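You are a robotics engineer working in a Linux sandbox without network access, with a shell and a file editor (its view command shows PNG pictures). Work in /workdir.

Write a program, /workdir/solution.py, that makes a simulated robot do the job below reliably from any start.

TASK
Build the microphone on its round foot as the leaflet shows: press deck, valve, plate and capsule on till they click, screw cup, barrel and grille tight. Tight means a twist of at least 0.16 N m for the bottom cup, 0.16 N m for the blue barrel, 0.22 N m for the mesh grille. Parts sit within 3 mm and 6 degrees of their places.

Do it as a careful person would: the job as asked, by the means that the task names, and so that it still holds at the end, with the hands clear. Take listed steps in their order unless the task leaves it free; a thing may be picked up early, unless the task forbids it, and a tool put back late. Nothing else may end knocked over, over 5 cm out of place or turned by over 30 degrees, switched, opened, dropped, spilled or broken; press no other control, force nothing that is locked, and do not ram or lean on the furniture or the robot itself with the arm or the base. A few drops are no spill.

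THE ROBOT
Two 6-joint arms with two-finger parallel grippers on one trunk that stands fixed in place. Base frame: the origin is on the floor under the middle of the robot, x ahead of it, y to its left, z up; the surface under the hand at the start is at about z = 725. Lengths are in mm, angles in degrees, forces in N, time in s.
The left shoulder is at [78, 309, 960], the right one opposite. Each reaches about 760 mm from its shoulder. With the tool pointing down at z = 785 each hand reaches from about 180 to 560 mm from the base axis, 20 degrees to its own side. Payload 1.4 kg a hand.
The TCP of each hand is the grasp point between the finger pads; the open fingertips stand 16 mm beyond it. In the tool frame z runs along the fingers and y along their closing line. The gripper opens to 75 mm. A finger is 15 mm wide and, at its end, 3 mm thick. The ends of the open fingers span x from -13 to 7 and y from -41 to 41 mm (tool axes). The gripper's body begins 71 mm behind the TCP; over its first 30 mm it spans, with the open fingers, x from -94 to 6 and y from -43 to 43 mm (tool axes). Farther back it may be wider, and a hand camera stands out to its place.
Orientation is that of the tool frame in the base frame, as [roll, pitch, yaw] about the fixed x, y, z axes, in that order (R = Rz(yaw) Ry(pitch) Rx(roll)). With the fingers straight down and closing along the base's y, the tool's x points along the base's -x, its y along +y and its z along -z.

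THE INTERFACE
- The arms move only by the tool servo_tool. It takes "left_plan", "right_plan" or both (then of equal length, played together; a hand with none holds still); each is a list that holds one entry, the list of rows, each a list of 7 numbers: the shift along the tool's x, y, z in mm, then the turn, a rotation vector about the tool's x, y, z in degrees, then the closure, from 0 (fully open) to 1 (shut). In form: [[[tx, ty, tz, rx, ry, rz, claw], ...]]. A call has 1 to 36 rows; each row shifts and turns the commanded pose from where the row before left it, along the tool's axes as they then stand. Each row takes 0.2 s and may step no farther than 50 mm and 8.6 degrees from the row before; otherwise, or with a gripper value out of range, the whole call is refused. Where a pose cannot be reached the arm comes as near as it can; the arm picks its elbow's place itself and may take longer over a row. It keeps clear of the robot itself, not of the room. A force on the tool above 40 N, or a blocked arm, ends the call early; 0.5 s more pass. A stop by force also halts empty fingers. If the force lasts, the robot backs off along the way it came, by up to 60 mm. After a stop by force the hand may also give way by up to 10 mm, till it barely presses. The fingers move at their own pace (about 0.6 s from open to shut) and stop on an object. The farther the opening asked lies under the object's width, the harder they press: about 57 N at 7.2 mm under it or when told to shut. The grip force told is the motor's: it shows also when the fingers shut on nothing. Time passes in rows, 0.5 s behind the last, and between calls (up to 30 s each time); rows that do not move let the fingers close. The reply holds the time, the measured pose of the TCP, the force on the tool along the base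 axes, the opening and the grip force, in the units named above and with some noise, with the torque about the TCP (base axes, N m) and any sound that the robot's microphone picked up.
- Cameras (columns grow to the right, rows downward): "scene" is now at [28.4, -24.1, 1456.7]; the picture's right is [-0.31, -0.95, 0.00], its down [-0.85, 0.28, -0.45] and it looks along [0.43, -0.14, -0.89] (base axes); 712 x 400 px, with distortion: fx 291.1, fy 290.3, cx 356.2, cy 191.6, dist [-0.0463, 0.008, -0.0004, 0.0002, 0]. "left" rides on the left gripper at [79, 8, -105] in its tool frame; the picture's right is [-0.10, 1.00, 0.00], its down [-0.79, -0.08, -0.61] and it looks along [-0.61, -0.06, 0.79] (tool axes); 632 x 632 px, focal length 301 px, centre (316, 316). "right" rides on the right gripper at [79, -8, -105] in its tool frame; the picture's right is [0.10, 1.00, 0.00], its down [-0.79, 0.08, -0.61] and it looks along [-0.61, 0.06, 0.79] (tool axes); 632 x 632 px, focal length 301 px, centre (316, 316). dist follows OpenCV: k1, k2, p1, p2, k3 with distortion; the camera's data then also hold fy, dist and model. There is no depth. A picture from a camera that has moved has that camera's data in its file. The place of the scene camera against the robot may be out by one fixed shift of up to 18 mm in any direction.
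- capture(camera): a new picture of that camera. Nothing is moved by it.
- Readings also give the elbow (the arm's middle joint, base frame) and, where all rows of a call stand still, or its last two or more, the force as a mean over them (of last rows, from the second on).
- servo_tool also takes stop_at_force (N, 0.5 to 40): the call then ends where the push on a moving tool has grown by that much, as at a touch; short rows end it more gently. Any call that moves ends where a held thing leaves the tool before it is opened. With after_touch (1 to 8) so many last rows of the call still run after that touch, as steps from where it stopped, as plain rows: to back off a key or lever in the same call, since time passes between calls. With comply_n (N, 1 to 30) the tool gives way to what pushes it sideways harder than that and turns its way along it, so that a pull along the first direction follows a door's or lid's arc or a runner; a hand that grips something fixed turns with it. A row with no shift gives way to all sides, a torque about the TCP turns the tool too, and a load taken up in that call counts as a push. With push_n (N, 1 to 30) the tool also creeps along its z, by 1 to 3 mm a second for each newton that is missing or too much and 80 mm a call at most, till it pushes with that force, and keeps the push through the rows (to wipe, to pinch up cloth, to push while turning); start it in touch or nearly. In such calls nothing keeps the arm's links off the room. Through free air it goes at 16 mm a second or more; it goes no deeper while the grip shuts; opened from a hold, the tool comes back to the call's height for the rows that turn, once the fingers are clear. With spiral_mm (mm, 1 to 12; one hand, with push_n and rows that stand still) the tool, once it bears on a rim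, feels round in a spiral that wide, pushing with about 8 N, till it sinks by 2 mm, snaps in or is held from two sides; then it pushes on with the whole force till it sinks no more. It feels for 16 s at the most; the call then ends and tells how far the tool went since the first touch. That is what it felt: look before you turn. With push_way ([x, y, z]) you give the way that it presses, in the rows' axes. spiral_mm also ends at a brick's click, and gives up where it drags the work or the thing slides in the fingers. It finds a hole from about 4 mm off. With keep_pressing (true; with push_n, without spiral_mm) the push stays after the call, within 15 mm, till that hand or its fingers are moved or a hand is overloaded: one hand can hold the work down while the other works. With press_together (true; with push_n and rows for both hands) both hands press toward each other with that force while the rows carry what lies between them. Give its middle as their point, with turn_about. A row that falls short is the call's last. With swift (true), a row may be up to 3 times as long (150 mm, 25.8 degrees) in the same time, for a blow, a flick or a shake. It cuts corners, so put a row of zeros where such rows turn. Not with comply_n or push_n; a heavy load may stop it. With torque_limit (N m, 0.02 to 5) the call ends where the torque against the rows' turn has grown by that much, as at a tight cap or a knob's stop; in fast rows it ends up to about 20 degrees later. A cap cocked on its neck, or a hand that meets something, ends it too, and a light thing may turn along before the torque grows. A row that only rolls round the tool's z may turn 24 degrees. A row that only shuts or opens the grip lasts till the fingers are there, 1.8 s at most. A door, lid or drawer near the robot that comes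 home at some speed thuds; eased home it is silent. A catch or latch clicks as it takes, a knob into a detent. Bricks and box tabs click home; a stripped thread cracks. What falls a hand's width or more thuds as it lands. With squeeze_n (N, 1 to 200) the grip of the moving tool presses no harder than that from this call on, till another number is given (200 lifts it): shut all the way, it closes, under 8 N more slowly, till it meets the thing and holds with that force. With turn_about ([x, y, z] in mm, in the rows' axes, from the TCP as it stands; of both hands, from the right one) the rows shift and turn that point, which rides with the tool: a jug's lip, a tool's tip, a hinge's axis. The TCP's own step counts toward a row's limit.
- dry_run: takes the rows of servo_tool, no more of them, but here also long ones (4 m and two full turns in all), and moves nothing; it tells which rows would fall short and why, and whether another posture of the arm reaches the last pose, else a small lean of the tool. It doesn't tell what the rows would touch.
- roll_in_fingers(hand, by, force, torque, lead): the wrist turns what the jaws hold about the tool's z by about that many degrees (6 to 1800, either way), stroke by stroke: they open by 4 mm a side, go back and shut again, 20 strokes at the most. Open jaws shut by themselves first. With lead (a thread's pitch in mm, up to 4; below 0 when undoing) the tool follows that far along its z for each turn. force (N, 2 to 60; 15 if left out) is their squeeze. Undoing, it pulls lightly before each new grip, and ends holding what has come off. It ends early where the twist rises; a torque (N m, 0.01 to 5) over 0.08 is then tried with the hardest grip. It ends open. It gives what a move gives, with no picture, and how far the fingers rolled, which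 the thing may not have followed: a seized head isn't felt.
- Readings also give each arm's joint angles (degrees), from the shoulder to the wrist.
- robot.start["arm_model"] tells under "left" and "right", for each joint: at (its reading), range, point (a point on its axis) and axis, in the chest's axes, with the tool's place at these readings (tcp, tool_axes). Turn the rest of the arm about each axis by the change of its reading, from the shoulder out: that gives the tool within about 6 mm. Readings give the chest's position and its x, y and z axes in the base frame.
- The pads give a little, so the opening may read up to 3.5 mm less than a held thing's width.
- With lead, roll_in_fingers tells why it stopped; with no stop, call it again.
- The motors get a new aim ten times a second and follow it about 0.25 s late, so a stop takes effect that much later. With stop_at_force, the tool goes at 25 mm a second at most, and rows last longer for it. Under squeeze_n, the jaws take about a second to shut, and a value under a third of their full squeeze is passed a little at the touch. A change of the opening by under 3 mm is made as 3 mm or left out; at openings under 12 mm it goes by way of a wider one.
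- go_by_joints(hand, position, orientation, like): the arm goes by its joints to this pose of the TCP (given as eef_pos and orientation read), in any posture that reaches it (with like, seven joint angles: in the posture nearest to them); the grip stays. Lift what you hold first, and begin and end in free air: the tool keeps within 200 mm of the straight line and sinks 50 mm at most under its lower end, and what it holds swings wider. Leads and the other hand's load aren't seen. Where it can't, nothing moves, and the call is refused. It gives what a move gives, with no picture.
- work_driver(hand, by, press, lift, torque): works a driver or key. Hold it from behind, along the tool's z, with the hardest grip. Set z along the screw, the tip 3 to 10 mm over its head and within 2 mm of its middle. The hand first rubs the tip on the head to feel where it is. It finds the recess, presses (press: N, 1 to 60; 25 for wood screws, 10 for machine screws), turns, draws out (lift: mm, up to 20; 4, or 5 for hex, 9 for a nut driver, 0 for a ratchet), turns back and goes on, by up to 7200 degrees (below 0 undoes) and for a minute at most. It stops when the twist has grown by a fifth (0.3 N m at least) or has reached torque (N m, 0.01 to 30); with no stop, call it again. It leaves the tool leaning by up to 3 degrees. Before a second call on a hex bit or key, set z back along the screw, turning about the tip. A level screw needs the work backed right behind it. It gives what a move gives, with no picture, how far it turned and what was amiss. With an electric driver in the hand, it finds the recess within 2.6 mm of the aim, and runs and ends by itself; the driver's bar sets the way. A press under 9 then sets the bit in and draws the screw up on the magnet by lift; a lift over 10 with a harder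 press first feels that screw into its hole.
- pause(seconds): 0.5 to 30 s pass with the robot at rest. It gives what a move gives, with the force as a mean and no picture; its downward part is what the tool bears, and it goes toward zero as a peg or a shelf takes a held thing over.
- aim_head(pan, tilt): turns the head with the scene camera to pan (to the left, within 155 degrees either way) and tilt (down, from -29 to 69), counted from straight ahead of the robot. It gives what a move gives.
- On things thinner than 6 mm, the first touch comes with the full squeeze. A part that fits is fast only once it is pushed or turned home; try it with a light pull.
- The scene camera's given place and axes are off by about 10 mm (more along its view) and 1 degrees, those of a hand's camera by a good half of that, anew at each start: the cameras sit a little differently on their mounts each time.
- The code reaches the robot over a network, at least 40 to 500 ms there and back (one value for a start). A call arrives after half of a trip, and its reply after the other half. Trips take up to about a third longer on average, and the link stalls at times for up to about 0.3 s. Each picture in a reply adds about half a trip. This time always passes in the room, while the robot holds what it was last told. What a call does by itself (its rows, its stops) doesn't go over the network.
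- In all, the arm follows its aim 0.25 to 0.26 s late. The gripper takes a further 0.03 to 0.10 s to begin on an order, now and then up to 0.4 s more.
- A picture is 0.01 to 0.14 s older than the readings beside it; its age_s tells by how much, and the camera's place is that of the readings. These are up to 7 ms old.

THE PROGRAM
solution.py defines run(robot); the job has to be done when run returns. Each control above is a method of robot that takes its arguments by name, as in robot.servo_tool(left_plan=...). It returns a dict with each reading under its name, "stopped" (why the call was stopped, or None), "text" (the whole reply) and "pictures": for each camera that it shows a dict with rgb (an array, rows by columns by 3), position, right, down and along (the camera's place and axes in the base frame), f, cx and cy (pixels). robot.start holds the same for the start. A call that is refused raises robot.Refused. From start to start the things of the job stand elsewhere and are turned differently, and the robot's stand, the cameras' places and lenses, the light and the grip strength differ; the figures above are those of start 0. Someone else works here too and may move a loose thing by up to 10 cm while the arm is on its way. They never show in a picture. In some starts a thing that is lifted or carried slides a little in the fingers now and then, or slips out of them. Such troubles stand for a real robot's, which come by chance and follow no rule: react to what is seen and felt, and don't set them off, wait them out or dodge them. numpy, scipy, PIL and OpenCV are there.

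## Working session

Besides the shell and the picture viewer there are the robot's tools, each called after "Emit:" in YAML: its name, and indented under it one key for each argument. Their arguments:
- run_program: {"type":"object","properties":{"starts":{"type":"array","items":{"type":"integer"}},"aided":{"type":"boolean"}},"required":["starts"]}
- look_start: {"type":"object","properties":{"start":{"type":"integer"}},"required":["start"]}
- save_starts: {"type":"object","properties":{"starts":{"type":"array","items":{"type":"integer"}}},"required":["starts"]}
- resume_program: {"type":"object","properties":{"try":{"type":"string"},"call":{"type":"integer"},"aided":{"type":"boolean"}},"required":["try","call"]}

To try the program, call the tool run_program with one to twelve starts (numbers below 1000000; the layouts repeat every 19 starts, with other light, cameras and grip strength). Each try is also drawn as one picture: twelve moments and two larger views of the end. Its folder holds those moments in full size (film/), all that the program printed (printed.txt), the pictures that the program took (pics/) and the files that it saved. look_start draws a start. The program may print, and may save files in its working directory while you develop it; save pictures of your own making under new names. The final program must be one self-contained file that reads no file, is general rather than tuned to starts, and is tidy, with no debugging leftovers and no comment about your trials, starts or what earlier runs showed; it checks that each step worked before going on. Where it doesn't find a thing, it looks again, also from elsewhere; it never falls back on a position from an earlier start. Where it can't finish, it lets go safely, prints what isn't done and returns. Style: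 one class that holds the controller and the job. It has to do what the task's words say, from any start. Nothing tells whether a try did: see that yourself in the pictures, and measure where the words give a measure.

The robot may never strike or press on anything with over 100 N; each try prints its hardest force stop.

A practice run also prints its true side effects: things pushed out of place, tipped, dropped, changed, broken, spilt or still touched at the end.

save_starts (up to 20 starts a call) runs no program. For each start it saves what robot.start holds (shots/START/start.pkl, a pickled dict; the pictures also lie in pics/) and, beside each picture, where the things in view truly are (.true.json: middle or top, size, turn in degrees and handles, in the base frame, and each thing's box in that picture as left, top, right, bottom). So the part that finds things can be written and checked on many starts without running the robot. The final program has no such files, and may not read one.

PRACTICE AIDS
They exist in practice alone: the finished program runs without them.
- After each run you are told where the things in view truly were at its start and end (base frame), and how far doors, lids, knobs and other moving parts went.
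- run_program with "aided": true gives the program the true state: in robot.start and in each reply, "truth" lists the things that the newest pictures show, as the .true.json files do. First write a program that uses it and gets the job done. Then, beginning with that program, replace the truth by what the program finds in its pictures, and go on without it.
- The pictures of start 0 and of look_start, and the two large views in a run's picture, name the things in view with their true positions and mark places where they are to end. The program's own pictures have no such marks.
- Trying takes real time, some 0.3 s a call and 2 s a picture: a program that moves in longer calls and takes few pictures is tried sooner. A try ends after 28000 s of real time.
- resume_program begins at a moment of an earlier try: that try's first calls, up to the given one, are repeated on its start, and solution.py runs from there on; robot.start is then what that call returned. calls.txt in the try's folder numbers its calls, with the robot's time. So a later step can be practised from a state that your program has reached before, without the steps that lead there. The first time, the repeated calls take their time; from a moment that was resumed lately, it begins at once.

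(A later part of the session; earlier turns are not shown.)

```bash
cd /workdir; cat src/n_move.py src/o_plan.py; cat dev/tail.py
```

```text
    # ------------------------------------------------------------ keeping clear

    def balls(self, hand, q, width):
        """The middles and radii of balls that cover the arm; the fingers' come first."""
        frames = [self.base(hand) @ T for T in link_frames(hand, q + self.bent(hand, q))]
        finger = FINGER_BALLS + [0, width / 2, 0, 0]
        local = np.vstack([finger, finger * [1, -1, 1, 1], HAND_BALLS])
        middles = [apply(frames[-1], local[:, :3])] + [apply(frames[k], np.array([p])) for k, p, _ in ARM_BALLS]
        return np.concatenate(middles, -2), np.r_[local[:, 3], [radius for _, _, radius in ARM_BALLS]]

    def room_at(self, points, skip=(), limit=85):
        """The distance of points from the table, its surroundings and all things that aren't held."""
        room = np.minimum(points[..., 2] - TABLE_Z, shape_distance(SURROUNDINGS, points, limit))
        low, high = points.reshape(-1, 3).min(0), points.reshape(-1, 3).max(0)
        for name, thing in self.things.items():
            if name in skip or thing.holder in HANDS or thing.lost:
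                continue
            middle = self.middle(name)
            if length(middle - middle.clip(low, high)) < limit + thing.radius:
                distance = shape_distance(thing.shape, apply(inv(self.pose(name)), points), limit)
                room = np.minimum(room, distance - 1.5 * (name != "board"))
        return room

    def clearance(self, hand, q, width, skip=(), carried=None):
        """How far the arm, and points that ride on the tool, are from all obstacles at each posture."""
        room, reachable = np.full(q.shape[:-1], -50.0), joint_room(q) > 3
        if reachable.any():
            middles, radii = self.balls(hand, q[reachable], width)
            if carried is not None:
                middles = np.concatenate([middles, apply(self.tool(hand, q[reachable]), carried)], -2)
                radii = np.r_[radii, np.zeros(len(carried))]
            room[reachable] = np.minimum((self.room_at(middles, skip) - radii).min(-1), 30)
        return room

    def apart(self, hand, q, other_q):
        """How near the arm comes to the other arm, at each of its postures."""
        own, own_radii = self.balls(hand, q, 75)
        other, other_radii = self.balls(OTHER[hand], other_q, 75)
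        distances = length(own[..., None, :] - other.reshape(-1, 3)) - own_radii[:, None]
        return (distances - np.resize(other_radii, distances.shape[-1])).min((-1, -2))

    def route(self, hand, goal, width):
        """A short path of postures to the goal; it goes round the other arm only while that holds something."""
        arm, other = self.arms[hand], self.arms[OTHER[hand]]
        carried = apply(self.things[arm.held].pose, self.things[arm.held].skin) if arm.held else None
        random = np.random.default_rng(0)
        choices = [np.array([arm.q, goal])]
        for k in range(480):
            vias = arm.q + np.outer([[0.5], [0, 1], [0.2, 0.8]][k % 3], goal - arm.q)
            lift = (REST[hand] - vias) * [0, 1, 1, 1, 0.5, 0] if k % 2 else np.array([0, -35, 7, 18, 0, 0])
            vias += lift * random.random((len(vias), 1)) + random.normal(0, 18 * random.random(), vias.shape) * [1, 1, 1.2, 1.5, 0.5, 1]
            choices.append(np.array([arm.q, *np.clip(vias, LIMITS[0] + 6, LIMITS[1] - 6), goal]))
        choices.sort(key=lambda corners: length(np.diff(corners, axis=0) * [1, 1, 1, 0.7, 0.5, 0.3]).sum())
        best, best_margin = None, -np.inf
        for corners in choices:
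            path = fill(corners, 3)
            room = self.clearance(hand, path, width, carried=carried)
            if other.held:
                room = np.minimum(room, self.apart(hand, path, other.q) - ARMS_APART + 22)
            gone = np.cumsum(np.r_[0, length(np.diff(self.tool(hand, path)[:, :3, 3], axis=0))])
            wanted = np.minimum(np.minimum(room[0] + gone / 6, room[-1] + (gone[-1] - gone) / 6) - 2, 22)
            if (room - wanted).min() > best_margin:
                best, best_margin = path, (room - wanted).min()
            if best_margin >= 0:
                break
        if best_margin < -8:
            raise RuntimeError(f"the {hand} hand finds no clear way")
        return best

    # ------------------------------------------------------------ moving

    def send(self, hand, aims, still=0, **options):
        """Leads the commanded pose through joint aims; False if the robot stopped or fell short."""
        arm = self.arms[hand]
        track = [forward(hand, arm.aim)]
        for pose in (forward(hand, aim) for aim in aims):
            step = gap(track[-1], pose)
            n = int(max(length(step[:3]) / 49.5, length(step[3:]) / RAD / 8.5)) + 1
            track += list(blend(track[-1], pose, np.arange(1, n + 1) / n))
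        track += track[-1:] * still
        rows = [[*(gap(a, b).reshape(2, 3) @ a[:3, :3] / [[1], [RAD]]).ravel().tolist(), arm.closure]
                for a, b in zip(track, track[1:])]
        arm.aim = aims[-1] if len(aims) else arm.aim
        for k in range(0, len(rows), 36):
            self.read(self.robot.servo_tool(**{hand + "_plan": [rows[k:k + 36]]}, **options))
            short = re.search(r"out of reach\D*(\d+)", self.reply["text"])
            if self.reply["stopped"] or short:
                arm.aim = arm.motors if self.reply["stopped"] else inverse(hand, track[k + int(short[1])], np.inf)
                arm.way, self.in_step = np.zeros(6), None
            self.mind_grip(hand)
            if self.reply["stopped"] or short:
                return False
        return True

    def mind_grip(self, hand):
        """Reads from the opening whether a held part has shifted or is gone."""
        arm = self.arms[hand]
        if arm.held and arm.width < 0.5 * arm.held_width - 0.2:
            name, arm.held, arm.load = arm.held, None, 0
            self.lose(name, "has slipped out of the fingers")
        if arm.held and arm.closure == 1 and abs(arm.width - arm.held_width) > 3:
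            arm.held_width = arm.width
            self.loosen(arm.held, 10, 10)

    def get_in_step(self, hand):
        """Sets the commanded pose outright, in free air: rows only change it, and either arm's halt resets it."""
        if self.in_step == hand:
            return
        arm = self.arms[hand]
        aim = arm.q + self.lead(hand, arm.q, np.zeros(6))
        T = forward(hand, aim)
        angles = Rotation.from_matrix(T[:3, :3]).as_euler("xyz", degrees=True)
        with suppress(self.robot.Refused):
            self.read(self.robot.go_by_joints(hand=hand, position=T[:3, 3].tolist(), orientation=angles.tolist(),
                                              like=self.reply[hand + "_joint angles"]))
            arm.aim, arm.way, self.in_step = aim, np.zeros(6), hand

    def lead(self, hand, q, way):
        """How far the aim has to lead the soft joints to bear the load and to keep them sliding a way."""
        arm = self.arms[hand]
        bearing = joint_torques(hand, q, arm.load_point, UP * arm.load) / STIFFNESS
        friction = FRICTION + 0.13 * np.abs(bearing) * (arm.load > 0)
        return bearing + friction * way + np.eye(6)[1] * (0.013 * max(q[1], 0) * way[1] - 0.28)

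    def follow(self, hand, path, still=0, smoothly=True, loads=None, **options):
        """Moves along postures; smoothly keeps what the aims stand off their usual lead at the start."""
        arm, aims, last = self.arms[hand], [], self.arms[hand].q
        bias = (arm.aim - arm.q - self.lead(hand, arm.q, arm.way)).clip(-0.4, 0.4) * smoothly
        for k, q in enumerate(path):
            moves = np.abs(q - last) > 0.1
            arm.way, last = np.where(moves, np.sign(q - last), arm.way), np.where(moves, q, last)
            arm.load, bias = arm.load if loads is None else loads[k], bias * np.where(moves, 0.5, 1)
            aims.append(q + bias + self.lead(hand, q, arm.way))
            arm.q = np.where(np.abs(q - path[-1]) > 0.7, q, arm.q)
        return self.send(hand, aims, still, **options)

    def make_way(self, hand, path):
        """Sends the other arm to its rest if it stands in the way."""
        other = OTHER[hand]
        if not self.arms[other].held and self.apart(hand, path[::2], self.arms[other].q).min() < ARMS_APART:
            self.get_in_step(other)
            self.follow(other, paced(other, self.route(other, REST[other], self.arms[other].width), 45))

    def travel(self, hand, goal, opening=None):
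        """Goes to a posture through free air, with the other arm out of the way."""
        arm = self.arms[hand]
        for _ in range(2):
            path = self.route(hand, goal, max(arm.width, opening or 0))
            self.make_way(hand, path)
            self.get_in_step(hand)
            if opening is not None:
                arm.closure = 1 - opening / 75
            if self.follow(hand, paced(hand, path, 45), still=2, smoothly=False):
                return True
            self.line(hand, rise(25) @ self.tool(hand))
        raise RuntimeError(f"the {hand} hand is held up on its way")

    def line(self, hand, T, step=20, still=2, **options):
        """Moves the tool straight to a pose, in rows of about a step."""
        start = self.tool(hand)
        n = int(max(length(gap(start, T)[:3]) / 5, length(gap(start, T)[3:]) / RAD / 2)) + 2
        path = self.joints_for(hand, blend(start, T, np.linspace(0, 1, n)))
        path = path[np.minimum.accumulate(joint_room(path)) > 1]
        return len(path) > 1 and self.follow(hand, paced(hand, path, step), still, **options)

    def step_joints(self, hand, steps):
        """Turns some joints a little; the others stay stuck in their friction."""
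        arm = self.arms[hand]
        way = np.where(steps != 0, np.sign(steps), arm.way)
        slack, arm.way = 0.9 * (self.lead(hand, arm.q, way) - self.lead(hand, arm.q, arm.way)), way
        return self.send(hand, [arm.aim + slack + steps], still=2)

    def corrections(self, hand, T, point, dipping):
        """The joint steps toward a pose, sparing the jerky joints, and how far off the point is without them.

        When dipping, the shoulder's step is still to come, and what it will make good isn't counted."""
        here = self.tool(hand)
        about = adjoint(frame(p=-apply(here, point)))
        weights = np.r_[1, 1, 1 if dipping else 0.7, 1.1 / RAD, 1.1 / RAD, 0.8 / RAD]
        slopes = weights[:, None] * (about @ twists(hand, self.arms[hand].q).T * RAD)
        miss = weights * np.r_[apply(T - here, point), gap(here, T)[3:]]
        options = []
        for used in np.ndindex(2, 2, 2):
            used = np.r_[used, 1, 1, 1] + np.eye(6)[1] * dipping > 0
            steps = np.linalg.lstsq(slopes * used, miss, rcond=1e-3)[0] * used
            options.append((length(miss - slopes @ steps) ** 2 + JERKINESS ** 2 @ used, steps))
        steps = min(options, key=lambda option: option[0])[1]
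        left = miss - slopes[:, 1] * steps[1] * dipping
        return steps, max(length(left[:3]), length(left[3:]) / 2.5)

    def settle(self, hand, T, within, point=np.zeros(3), tries=6, dipping=False):
        """Brings a point of the tool to where it would be at the pose, unless it is blocked; gives the steps left."""
        arm = self.arms[hand]
        for k in range(tries + 1):
            steps, miss = self.corrections(hand, T, point, dipping)
            blocked = np.abs(arm.aim - arm.motors - self.lead(hand, arm.q, arm.way)).max() > 2.5
            if k == tries or miss < within * (1 + k / 8) or blocked:
                return steps
            steps[1] *= not dipping
            self.step_joints(hand, 0.9 * steps.clip(-3, 3) * (np.abs(steps) > [0.1, 0.1, 0.1, 0.07, 0.1, 0.5]))

    def dip(self, hand, T, point, beyond):
        """Lines up from just above a pose, then comes down on it by the shoulder alone, which keeps the line."""
        arm, reach = self.arms[hand], length((T[:3, 3] - SHOULDERS[hand])[:2])
        step = max(self.settle(hand, T, 0.45, point, 8, dipping=True)[1] + beyond / reach / RAD, 0.1)
        arm.way = np.eye(6)[1]
        start = arm.motors + self.lead(hand, arm.q, arm.way)
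        self.send(hand, start + np.outer([0, 0.4, 0.7, 1], arm.way * step), still=2)

    def grip(self, hand, opening, squeeze=200):
        self.arms[hand].closure = float(np.clip(1 - opening / 75, 0, 1))
        self.send(hand, [], still=1, squeeze_n=squeeze)
        return self.arms[hand].width

    # ------------------------------------------------------------ choosing grasps and places

    def strain(self, hand, tools, width, heights, skip=(), least=0.9):
        """How awkward it is to come down to each tool pose; infinite where it can't be done."""
        result = np.full(len(tools), np.inf)
        q = self.joints_for(hand, rise(np.array(heights, float))[:, None] @ tools)
        k = np.flatnonzero(joint_room(q).min(0) > 3)
        if len(k):
            q = q[:, k]
            room = self.clearance(hand, q, width, skip)
            tight = 2 * (3 - room[0]).clip(0) + (12 - room[-1]).clip(0)
            result[k] = np.where(room.min(0) > least, tight, np.inf) + (
                length(tools[k, :2, 3] - SHOULDERS[hand][:2]) / 25 + (15 - joint_room(q).min(0)).clip(0)
                + np.abs(q[0, :, 4]) / 12 + np.abs(q[0, :, 5]) / 25)
        return result

    def picks(self, name, pose, easy=False):
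        """The ways in which a hand can pinch a part at a pose, best first; easy ones have room and little slant."""
        part, found = PARTS[name], []
        first = heading(pose[2, :3]) if name in ROUND or name == "deck" else 0
        spins = {"card": [0, 180], "capsule": [90, 270]}.get(name, first + np.arange(0, 360, 15))
        kinds = np.array([(rank, *grip, slant, angle) for rank, grip in enumerate(part.grips[:3] if easy else part.grips)
                          for slant in np.arange(-135, 136, 7.5) if abs(slant) < 55 or not easy for angle in spins])
        rank, height, depth, slant, angle = kinds.T
        grasps = spin(angle) @ rise(height) @ frame(turn("y", -slant) @ DOWN) @ rise(-depth)
        tools = pose @ grasps
        steep, slope = lean(-tools[:, :3, 2]), np.abs(lean(tools[:, :3, 1]) - 90)
        for hand in HANDS:
            k = np.flatnonzero((steep < 62) & (slope < 25))
            for cramped, spare in enumerate((22,) if easy else (22, 14, 9, 6)):
                opening = min(75, part.width + spare)
                cost = self.strain(hand, tools[k], opening, (0, 10, 25, 55))
                cost += 4 * rank[k] + steep[k] / 6 + slope[k] / 2 + 5 * cramped
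                found += [Record(hand=hand, grasp=grasps[i], kind=(hand, rank[i], slant[i]), slant=slant[i],
                                 opening=opening, cost=c) for i, c in zip(k, cost) if c < np.inf]
                k = k[cost == np.inf]
        return sorted(found, key=lambda pick: pick.cost)

    def place_of(self, name):
        """Where a part is on the stack, or is going to be."""
        if name in self.fitted:
< truncated lines 256-299 >
...ter = np.min([self.strain(hand, upright @ top, part.width + 14, (5, 55), (name,)).reshape(len(spots), -1).min(1)
                        + min(self.seat_strain(name, hand, top).min(), 90) for hand in HANDS], 0) + crowding
        options = []
        if name != "valve" and name != "capsule":
            k = np.repeat(after <= np.sort(after)[:60].max(initial=0), 18)
            for pick in [pick for pick in picks if abs(pick.slant) <= 75][:14]:
                cost = self.strain(pick.hand, upright[k] @ pick.grasp, min(75, part.width + 14), (0, 25, 55), (name,))
                cost += np.repeat(after, 18)[k] + pick.cost + abs(pick.slant) / 10
                options.append((cost.min(initial=np.inf), pick, upright[k][cost.argmin()] if len(cost) else None))
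        if options and min(cost for cost, _, _ in options) < np.inf:
            return min(options, key=lambda option: option[0])[1:]
        return self.laying(name, picks, spots, crowding)

    def laying(self, name, picks, spots, crowding):
        """A pick, and a pose in which the part lies so that a hand can turn it upright."""
        thing, options = self.things[name], []
        for pick in [pick for pick in picks if abs(pick.slant) > 25][:6]:
            up = -unit(pick.grasp[:3, 2] * [1, 1, 0])
            lying = frame(turn("y", 8 * (name == "capsule")) @ [UP, np.cross(up, UP), up]) @ frame(p=-thing.middle)
            lying = rise(-apply(lying, thing.skin)[:, 2].min()) @ lying
            poses = (frame(p=spots)[:, None] @ spin(np.arange(0, 360, 30)) @ lying).reshape(-1, 4, 4)
            cost = self.strain(pick.hand, poses @ pick.grasp, pick.opening, (0, 25, 55), (name,))
            cost += np.repeat(crowding, 12) + pick.cost
            for way in range(12):
                k = 12 * cost[way::12].argmin() + way
                options += [(cost[k], pick, poses[k])] * int(cost[k] < np.inf)
        best, kept = (np.inf, None, None), thing.pose
        for cost, pick, pose in sorted(options, key=lambda option: option[0])[:24]:
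            thing.pose = pose
            cost += min((p.cost for p in self.picks(name, pose, easy=True)), default=200)
            if cost < best[0]:
                best = cost, pick, pose
        thing.pose = kept
        return best[1:]



# ================================================================ development only
import pickle, time, zlib, base64, traceback
np.set_printoptions(precision=2, suppress=True, linewidth=220)
STD = {'stopped', 'text', 'time', 'chest position', 'chest axes', 'head pan, tilt', 'truth', 'pictures', 'taken', 'stops so far'}
FULL={'foot':'round microphone foot','cup':'bottom cup','transformer':'copper transformer','deck':'valve deck','valve':'slim glass valve','barrel':'blue barrel','plate':'capsule plate','capsule':'gold capsule','ring':'red trim ring','grille':'mesh grille','windscreen':'yellow windscreen','card':'green circuit card','board':'microphone parts board'}
HEIGHT=dict(foot=49,cup=28,transformer=22,deck=30,valve=42,barrel=108,plate=23,capsule=40,ring=9,grille=66,windscreen=54,card=60,board=24)
STATE = None
MAXTROUBLE = 2
MAXTIME = 1800


class Rec:
    def __init__(s, r):
        s._lock = None; s.r = r; s.start = r.start; s.Refused = r.Refused; s.log = [('start', {}, r.start, None)]
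        s.truth = {t['name']: t for t in r.start.get('truth', [])}; s.b = None; s.base = 0; s.notes = []; s.marks = {}; s.t = r.start.get('time', 0)
    def n(s): return s.base + len(s.log) - 1
    def __getattr__(s, n):
        def f(**k):
            if s.t > MAXTIME: raise TimeoutError
            st = s.b.dump(n == 'capture') if s.b else None
            o = getattr(s.r, n)(**k); s.log.append((n, k, dict(o, pictures={c: {a: b for a, b in p.items() if a != 'rgb'} for c, p in o.get('pictures', {}).items()}), st)); s.t = o.get('time', s.t)
            for t in o.get('truth', []): s.truth[t['name']] = t
            ex = {a: b for a, b in o.items() if a not in STD and not a.startswith(('left_', 'right_')) and 'joints allow' not in a}
            if ex or o['stopped']: print('   !', s.n(), n, o.get('time'), ex or o['stopped'])
            return o
        return f
    def save(s):
        pickle.dump(s.log, open('log.pkl', 'wb')); pickle.dump(s.marks, open('marks.pkl', 'wb'))


class Dev(MicrophoneBuilder):
    def dump(s, full=True):
        import copy
        d = dict(arms={h: dict(vars(a)) for h, a in s.arms.items()})
        if full:
            d.update(cov=s.cov, things={n: dict({k: v for k, v in vars(t).items() if k not in ('shape', 'skin', 'hull', 'middle', 'radius', 'height')}) for n, t in s.things.items()},
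                     rest={k: v for k, v in vars(s).items() if k not in ('robot', 'arms', 'things', 'cov', 'reply', 'views')})
        return copy.deepcopy(d)
    def load(s, d):
        for h, a in d['arms'].items(): vars(s.arms[h]).update(a)
        s.cov = d['cov'].copy(); s.things = {n: Record(**t, **vars(model_of(n))) for n, t in d['things'].items()}; vars(s).update(d['rest'])
    def mark(s, tag):
        r = s.robot; r.marks[tag] = dict(s.dump(), call=r.n(), reply={k: v for k, v in s.reply.items() if k not in ('pictures', 'arm_model')}, truth=dict(r.truth))
        print(f'== {tag} call {r.n()} t {r.t}'); s.last_mark = tag
    def true_pose(s, n):
        t = s.robot.truth[FULL[n]]
        R = turn('z', t['yaw'] + (90 if n == 'board' else 0)) @ turn('x', t['tilt'])
        if n == 'barrel' and t['tilt'] > 60: R = turn('z', t['yaw']) @ turn('y', 90)
        return frame(R, t['centre']) @ rise(-HEIGHT[n] / 2)
    def init_from_truth(s, views):
        off = s.things['board'].pose @ inv(s.true_pose('board'))
        print('board', gap(s.true_pose('board'), s.things['board'].pose)[:3])
        for n in PARTS:
            if FULL[n] not in s.robot.truth: print('NO TRUTH', n); continue
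            T = off @ s.true_pose(n)
            s.set_thing(n, T, level_spread(T, UP * HEIGHT[n] / 2, [3, 3, .7], [.5, .5, 3] if T[2, 2] > .99 else 3))
        for v in views:
            s.revisit(v)
            for n in PARTS:
                if n in s.things and length(s.middle(n) - s.camera(v)[:3, 3]) < 380: MicrophoneBuilder.observe(s, v, n, .4)
        for h in HANDS: s.fade_drift(h, 0)
    def tr(s, *names):
        for n in names:
            t = s.robot.truth.get(FULL[n])
            if t: print('   truth', n, t['centre'], 'yaw', t['yaw'], 'tilt', t['tilt'], t['foot_top_z'], {k: v for k, v in t.items() if k not in ('name', 'centre', 'yaw', 'tilt', 'foot_top_z', 'size', 'box')}, '| est', apply(s.pose(n), UP * HEIGHT[n] / 2), 'tilt %.1f' % lean(s.pose(n)[:3, 2]))
    def rel(s, n, tag=''):
        X = inv(s.seat(n)) @ s.pose(n); h = s.things[n].holder
        print('   rel', tag, n, X[:3, 3], 'tilt', X[:2, 2] / RAD, 't', s.robot.t, *(['F', s.arms[h].force, s.reply[h + '_torque'], 'w', s.arms[h].width] if h in HANDS else []))
    def compare(s, view, name, *a):
        view.last = MicrophoneBuilder.compare(s, view, name, *a); return view.last
    def observe(s, view, name, *a, **k):
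        X0 = inv(s.camera(view)) @ s.pose(name) if name not in HANDS else None
        r = MicrophoneBuilder.observe(s, view, name, *a, **k)
        if view.last is not None and hasattr(view, 'notes'):
            d = length(apply(inv(s.camera(view)) @ s.pose(name) - X0, s.things[name].middle)) if X0 is not None else 0
            view.notes.append(f"{name[:5]} {view.last.score:.2f}/{view.last.surprise:.0f}/{d:.1f}{'' if r else '!'}")
        return r
    def mind_slide(s, view, name):
        p = s.things[name].pose; MicrophoneBuilder.mind_slide(s, view, name); d = gap(p, s.things[name].pose)
        if np.abs(d).max() > 1e-6: print('   SLIDE', name, apply(s.things[name].pose - p, s.things[name].middle), d[3:] / RAD)
    def photograph(s, hand):
        v = MicrophoneBuilder.photograph(s, hand); v.notes = s.robot.notes = []; return v
    def look(s, hand, *names, **k):
        r = MicrophoneBuilder.look(s, hand, *names, **k)
        print('   look', s.robot.n(), hand[0], ' '.join(s.robot.notes)); return r
    def find_board(s, views):
        import fcntl
        while not getattr(s.robot, '_lock', None):
            for k in range(3):
                f = open(f'/tmp/survey{k}.lock', 'w')
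                try: fcntl.flock(f, fcntl.LOCK_EX | (fcntl.LOCK_NB if k < 2 or __import__('random').random() < 0 else 0)); s.robot._lock = f; break
                except OSError: f.close()
        return MicrophoneBuilder.find_board(s, views)
    def find(s, name, views, spots):
        r = MicrophoneBuilder.find(s, name, views, spots); t = s.robot.truth.get(FULL.get(name))
        s.finds = getattr(s, 'finds', []) + [f"{name[:4]}{s.last_score * 100:.0f}{'' if r else '!'}" + (lambda e: f" E{e:.0f}" if e > 9 else '')(length(apply(s.true_pose('board') @ inv(s.pose('board')), s.middle(name)) - t['centre']) if t and FULL['board'] in s.robot.truth else 0)]
        if name == 'stand' or len(views) < 12: print('   found', ' '.join(s.finds)); s.finds = []
        return r
    def reconsider(s, view, name):
        p, f = s.pose(name), view.found.get(name, 0); r = MicrophoneBuilder.reconsider(s, view, name)
        if r or not f or (s.rival[1] or 0) > f + .07: print('   reconsider', name, r, 'was %.2f' % f, 'rival', np.array(s.rival, float), 'shift', apply(s.pose(name) - p, s.things[name].middle), 'turn %.0f' % lean(p[:3, 2], s.pose(name)[:3, 2]))
        return r
    def check_pins(s, view): r = MicrophoneBuilder.check_pins(s, view); print('   pins %.2f' % s.pins, r); return r
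    def settle(s, hand, T, within, point=np.zeros(3), tries=6, dipping=False):
        n = s.robot.n(); m0 = s.corrections(hand, T, point, dipping)[1]; r = MicrophoneBuilder.settle(s, hand, T, within, point, tries, dipping)
        print(f'   settle {hand[0]} {s.robot.n() - n} calls miss {m0:.2f} -> {s.corrections(hand, T, point, dipping)[1]:.2f}', apply(T - s.tool(hand), point), 't', s.robot.t); return r
    def held(s, tag, hand):
        if s.arms[hand].held in PARTS and s.arms[hand].held != 'foot' and 'foot' in s.fitted: s.rel(s.arms[hand].held, tag)
    def press_on_top(s, name): print('   top press', name); MicrophoneBuilder.press_on_top(s, name); s.rel(name, 'topped'); s.tr(name, 'foot')
    def check_guides(s, view):
        p = s.pose('deck'); MicrophoneBuilder.check_guides(s, view); print('   guides turned %.0f' % heading((inv(p) @ s.pose('deck'))[:3, 0]))
    def dip(s, hand, *a): r = MicrophoneBuilder.dip(s, hand, *a); s.held('dipped', hand); return r
    def wiggle(s, hand): s.held('pre-wiggle', hand); MicrophoneBuilder.wiggle(s, hand); s.held('wiggled', hand)
    def enter(s, name, rim): MicrophoneBuilder.enter(s, name, rim); s.rel(name, 'entered'); s.mark(name + '_in')
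    def lean_on(s, hand, f, *a):
        r = MicrophoneBuilder.lean_on(s, hand, f, *a)
        if f > 9 and s.arms[hand].held: s.held(f'lean {f}', hand)
        elif f > 9: print('   lean', f, r, s.tool(hand)[:3, 3], s.arms[hand].force, s.reply[hand + '_torque'])
        return r
    def stroke_done(s, name, turned):
        a = s.arms[s.things[name].holder]; s.rel(name, f'stroke {turned:.0f} lag {(a.aim - a.motors)[5]:.1f}')
        if s.reply['stopped']: s.tr(name, 'foot')
    def twist_done(s, hand, roll):
        a = s.arms[hand]; T = s.robot.truth; f, p = T[FULL['foot']], T[FULL[a.held]]
        print(f'   twist {roll} J6 {a.motors[5]:.1f} lag {(a.aim - a.motors)[5]:.1f} F', a.force, s.reply[hand + '_torque'], 'foot', f['yaw'], f['centre'][:2], 'rel', (p['yaw'] - f['yaw']) % 360)
    def bring(s, name): s.tr(name); s.mark(name + '_held'); MicrophoneBuilder.bring(s, name)
    def confirm(s, name): s.mark(name + '_left'); MicrophoneBuilder.confirm(s, name); s.mark(name + '_done')
    def place_foot(s, name): print('site', s.site); MicrophoneBuilder.place_foot(s, name); s.tr('foot'); s.mark('foot')
    def survey(s):
        try: MicrophoneBuilder.survey(s)
        finally: __import__('ctypes').CDLL('libc.so.6').malloc_trim(0); s.robot._lock and s.robot._lock.close()
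        s.mark('surveyed')
    def recover(s):
        e = __import__('sys').exc_info(); print('TROUBLE', s.robot.n(), repr(e[1]), ' < '.join(f'{f.name}:{f.lineno}' for f in traceback.extract_tb(e[2])[::-1][:4])); s.mark(f'trouble{s.robot.n()}')
        s.troubles = getattr(s, 'troubles', 0) + 1
        if s.troubles > MAXTROUBLE: raise KeyError('too many troubles')
        MicrophoneBuilder.recover(s)
    def resume(s):
        if 'foot' not in s.fitted:
            for n in s.choose_site(): s.persist(s.put_aside, n)
            s.persist(s.place_foot, 'foot')
        for n in PARTS:
            if n not in s.fitted: s.persist(s.mount, n)
        s.withdraw(); print('> built', s.robot.t)
    def release(s, name): MicrophoneBuilder.release(s, name); s.rel(name, 'left'); s.tr(name, 'foot')
    def grip(s, hand, *a, **k):
        r = MicrophoneBuilder.grip(s, hand, *a, **k); print('   grip', hand[0], a, r, s.reply[hand + '_gripper_force'], 't', s.robot.t); return r
    def plan(s, name, *a, **k):
        t = time.process_time(); p, to = MicrophoneBuilder.plan(s, name, *a, **k)
        if p is None: print('   plan', name, 'NONE'); return p, to
        X = s.pose(name) @ p.grasp
        print(f'   plan {name} {time.process_time() - t:.1f}s {p.hand} rank {p.kind[1]:.0f} slant {p.slant:.0f} steep {lean(-X[:3, 2]):.0f} open {p.opening:.0f} cost {p.cost:.0f}',
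              'fit' if to is None else f'-> {"up" if to[2, 2] > .9 else "LIE"} {to[0, 3]:.0f},{to[1, 3]:.0f}')
        return p, to
    def watch(s, hand, target, *a, **k):
        t = time.process_time(); r = MicrophoneBuilder.watch(s, hand, target, *a, **k); ray = target - apply(s.tool(hand), MOUNTS[hand][:3, 3])
        print(f'   watch {hand} {r} {time.process_time() - t:.1f}s dist {length(ray):.0f} slope {lean(ray) - 90:.0f} bearing {heading(ray):.0f} q', s.arms[hand].q); return r


LINES, real, LOUD, LIMIT = [], print, ('CRASH', 'TROUBLE', '>'), 700
def run(robot):
    global print
    out = open('full.txt', 'w', buffering=1)
    def print(*a, **k): LINES.append(' '.join(map(str, a))); out.write(LINES[-1] + '\n')
    robot = Rec(robot)
    try:
        if STATE:
            d = pickle.loads(zlib.decompress(base64.b64decode(STATE)))
            robot.start = dict(d['reply']); robot.base = d['call']; robot.truth = dict(d['truth']); robot.t = d['reply']['time']
        b = Dev(robot)
        if STATE: b.load(d)
        robot.b = b
        job(b)
    except Exception:
        print('CRASH', ' < '.join(f'{f.name}:{f.lineno}' for f in traceback.extract_tb(__import__('sys').exc_info()[2])[::-1]), repr(__import__('sys').exc_info()[1]))
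    finally:
        print('> last mark', list(robot.marks)[-1:], robot.t, 'MB', __import__('resource').getrusage(0).ru_maxrss // 1024, 'cpu', round(time.process_time())); robot.save(); print = real; out.close()
        print('\n'.join(l[:(200 if l.startswith('CRASH') else 85)] for l in LINES if l.startswith(LOUD))[-LIMIT:])
```

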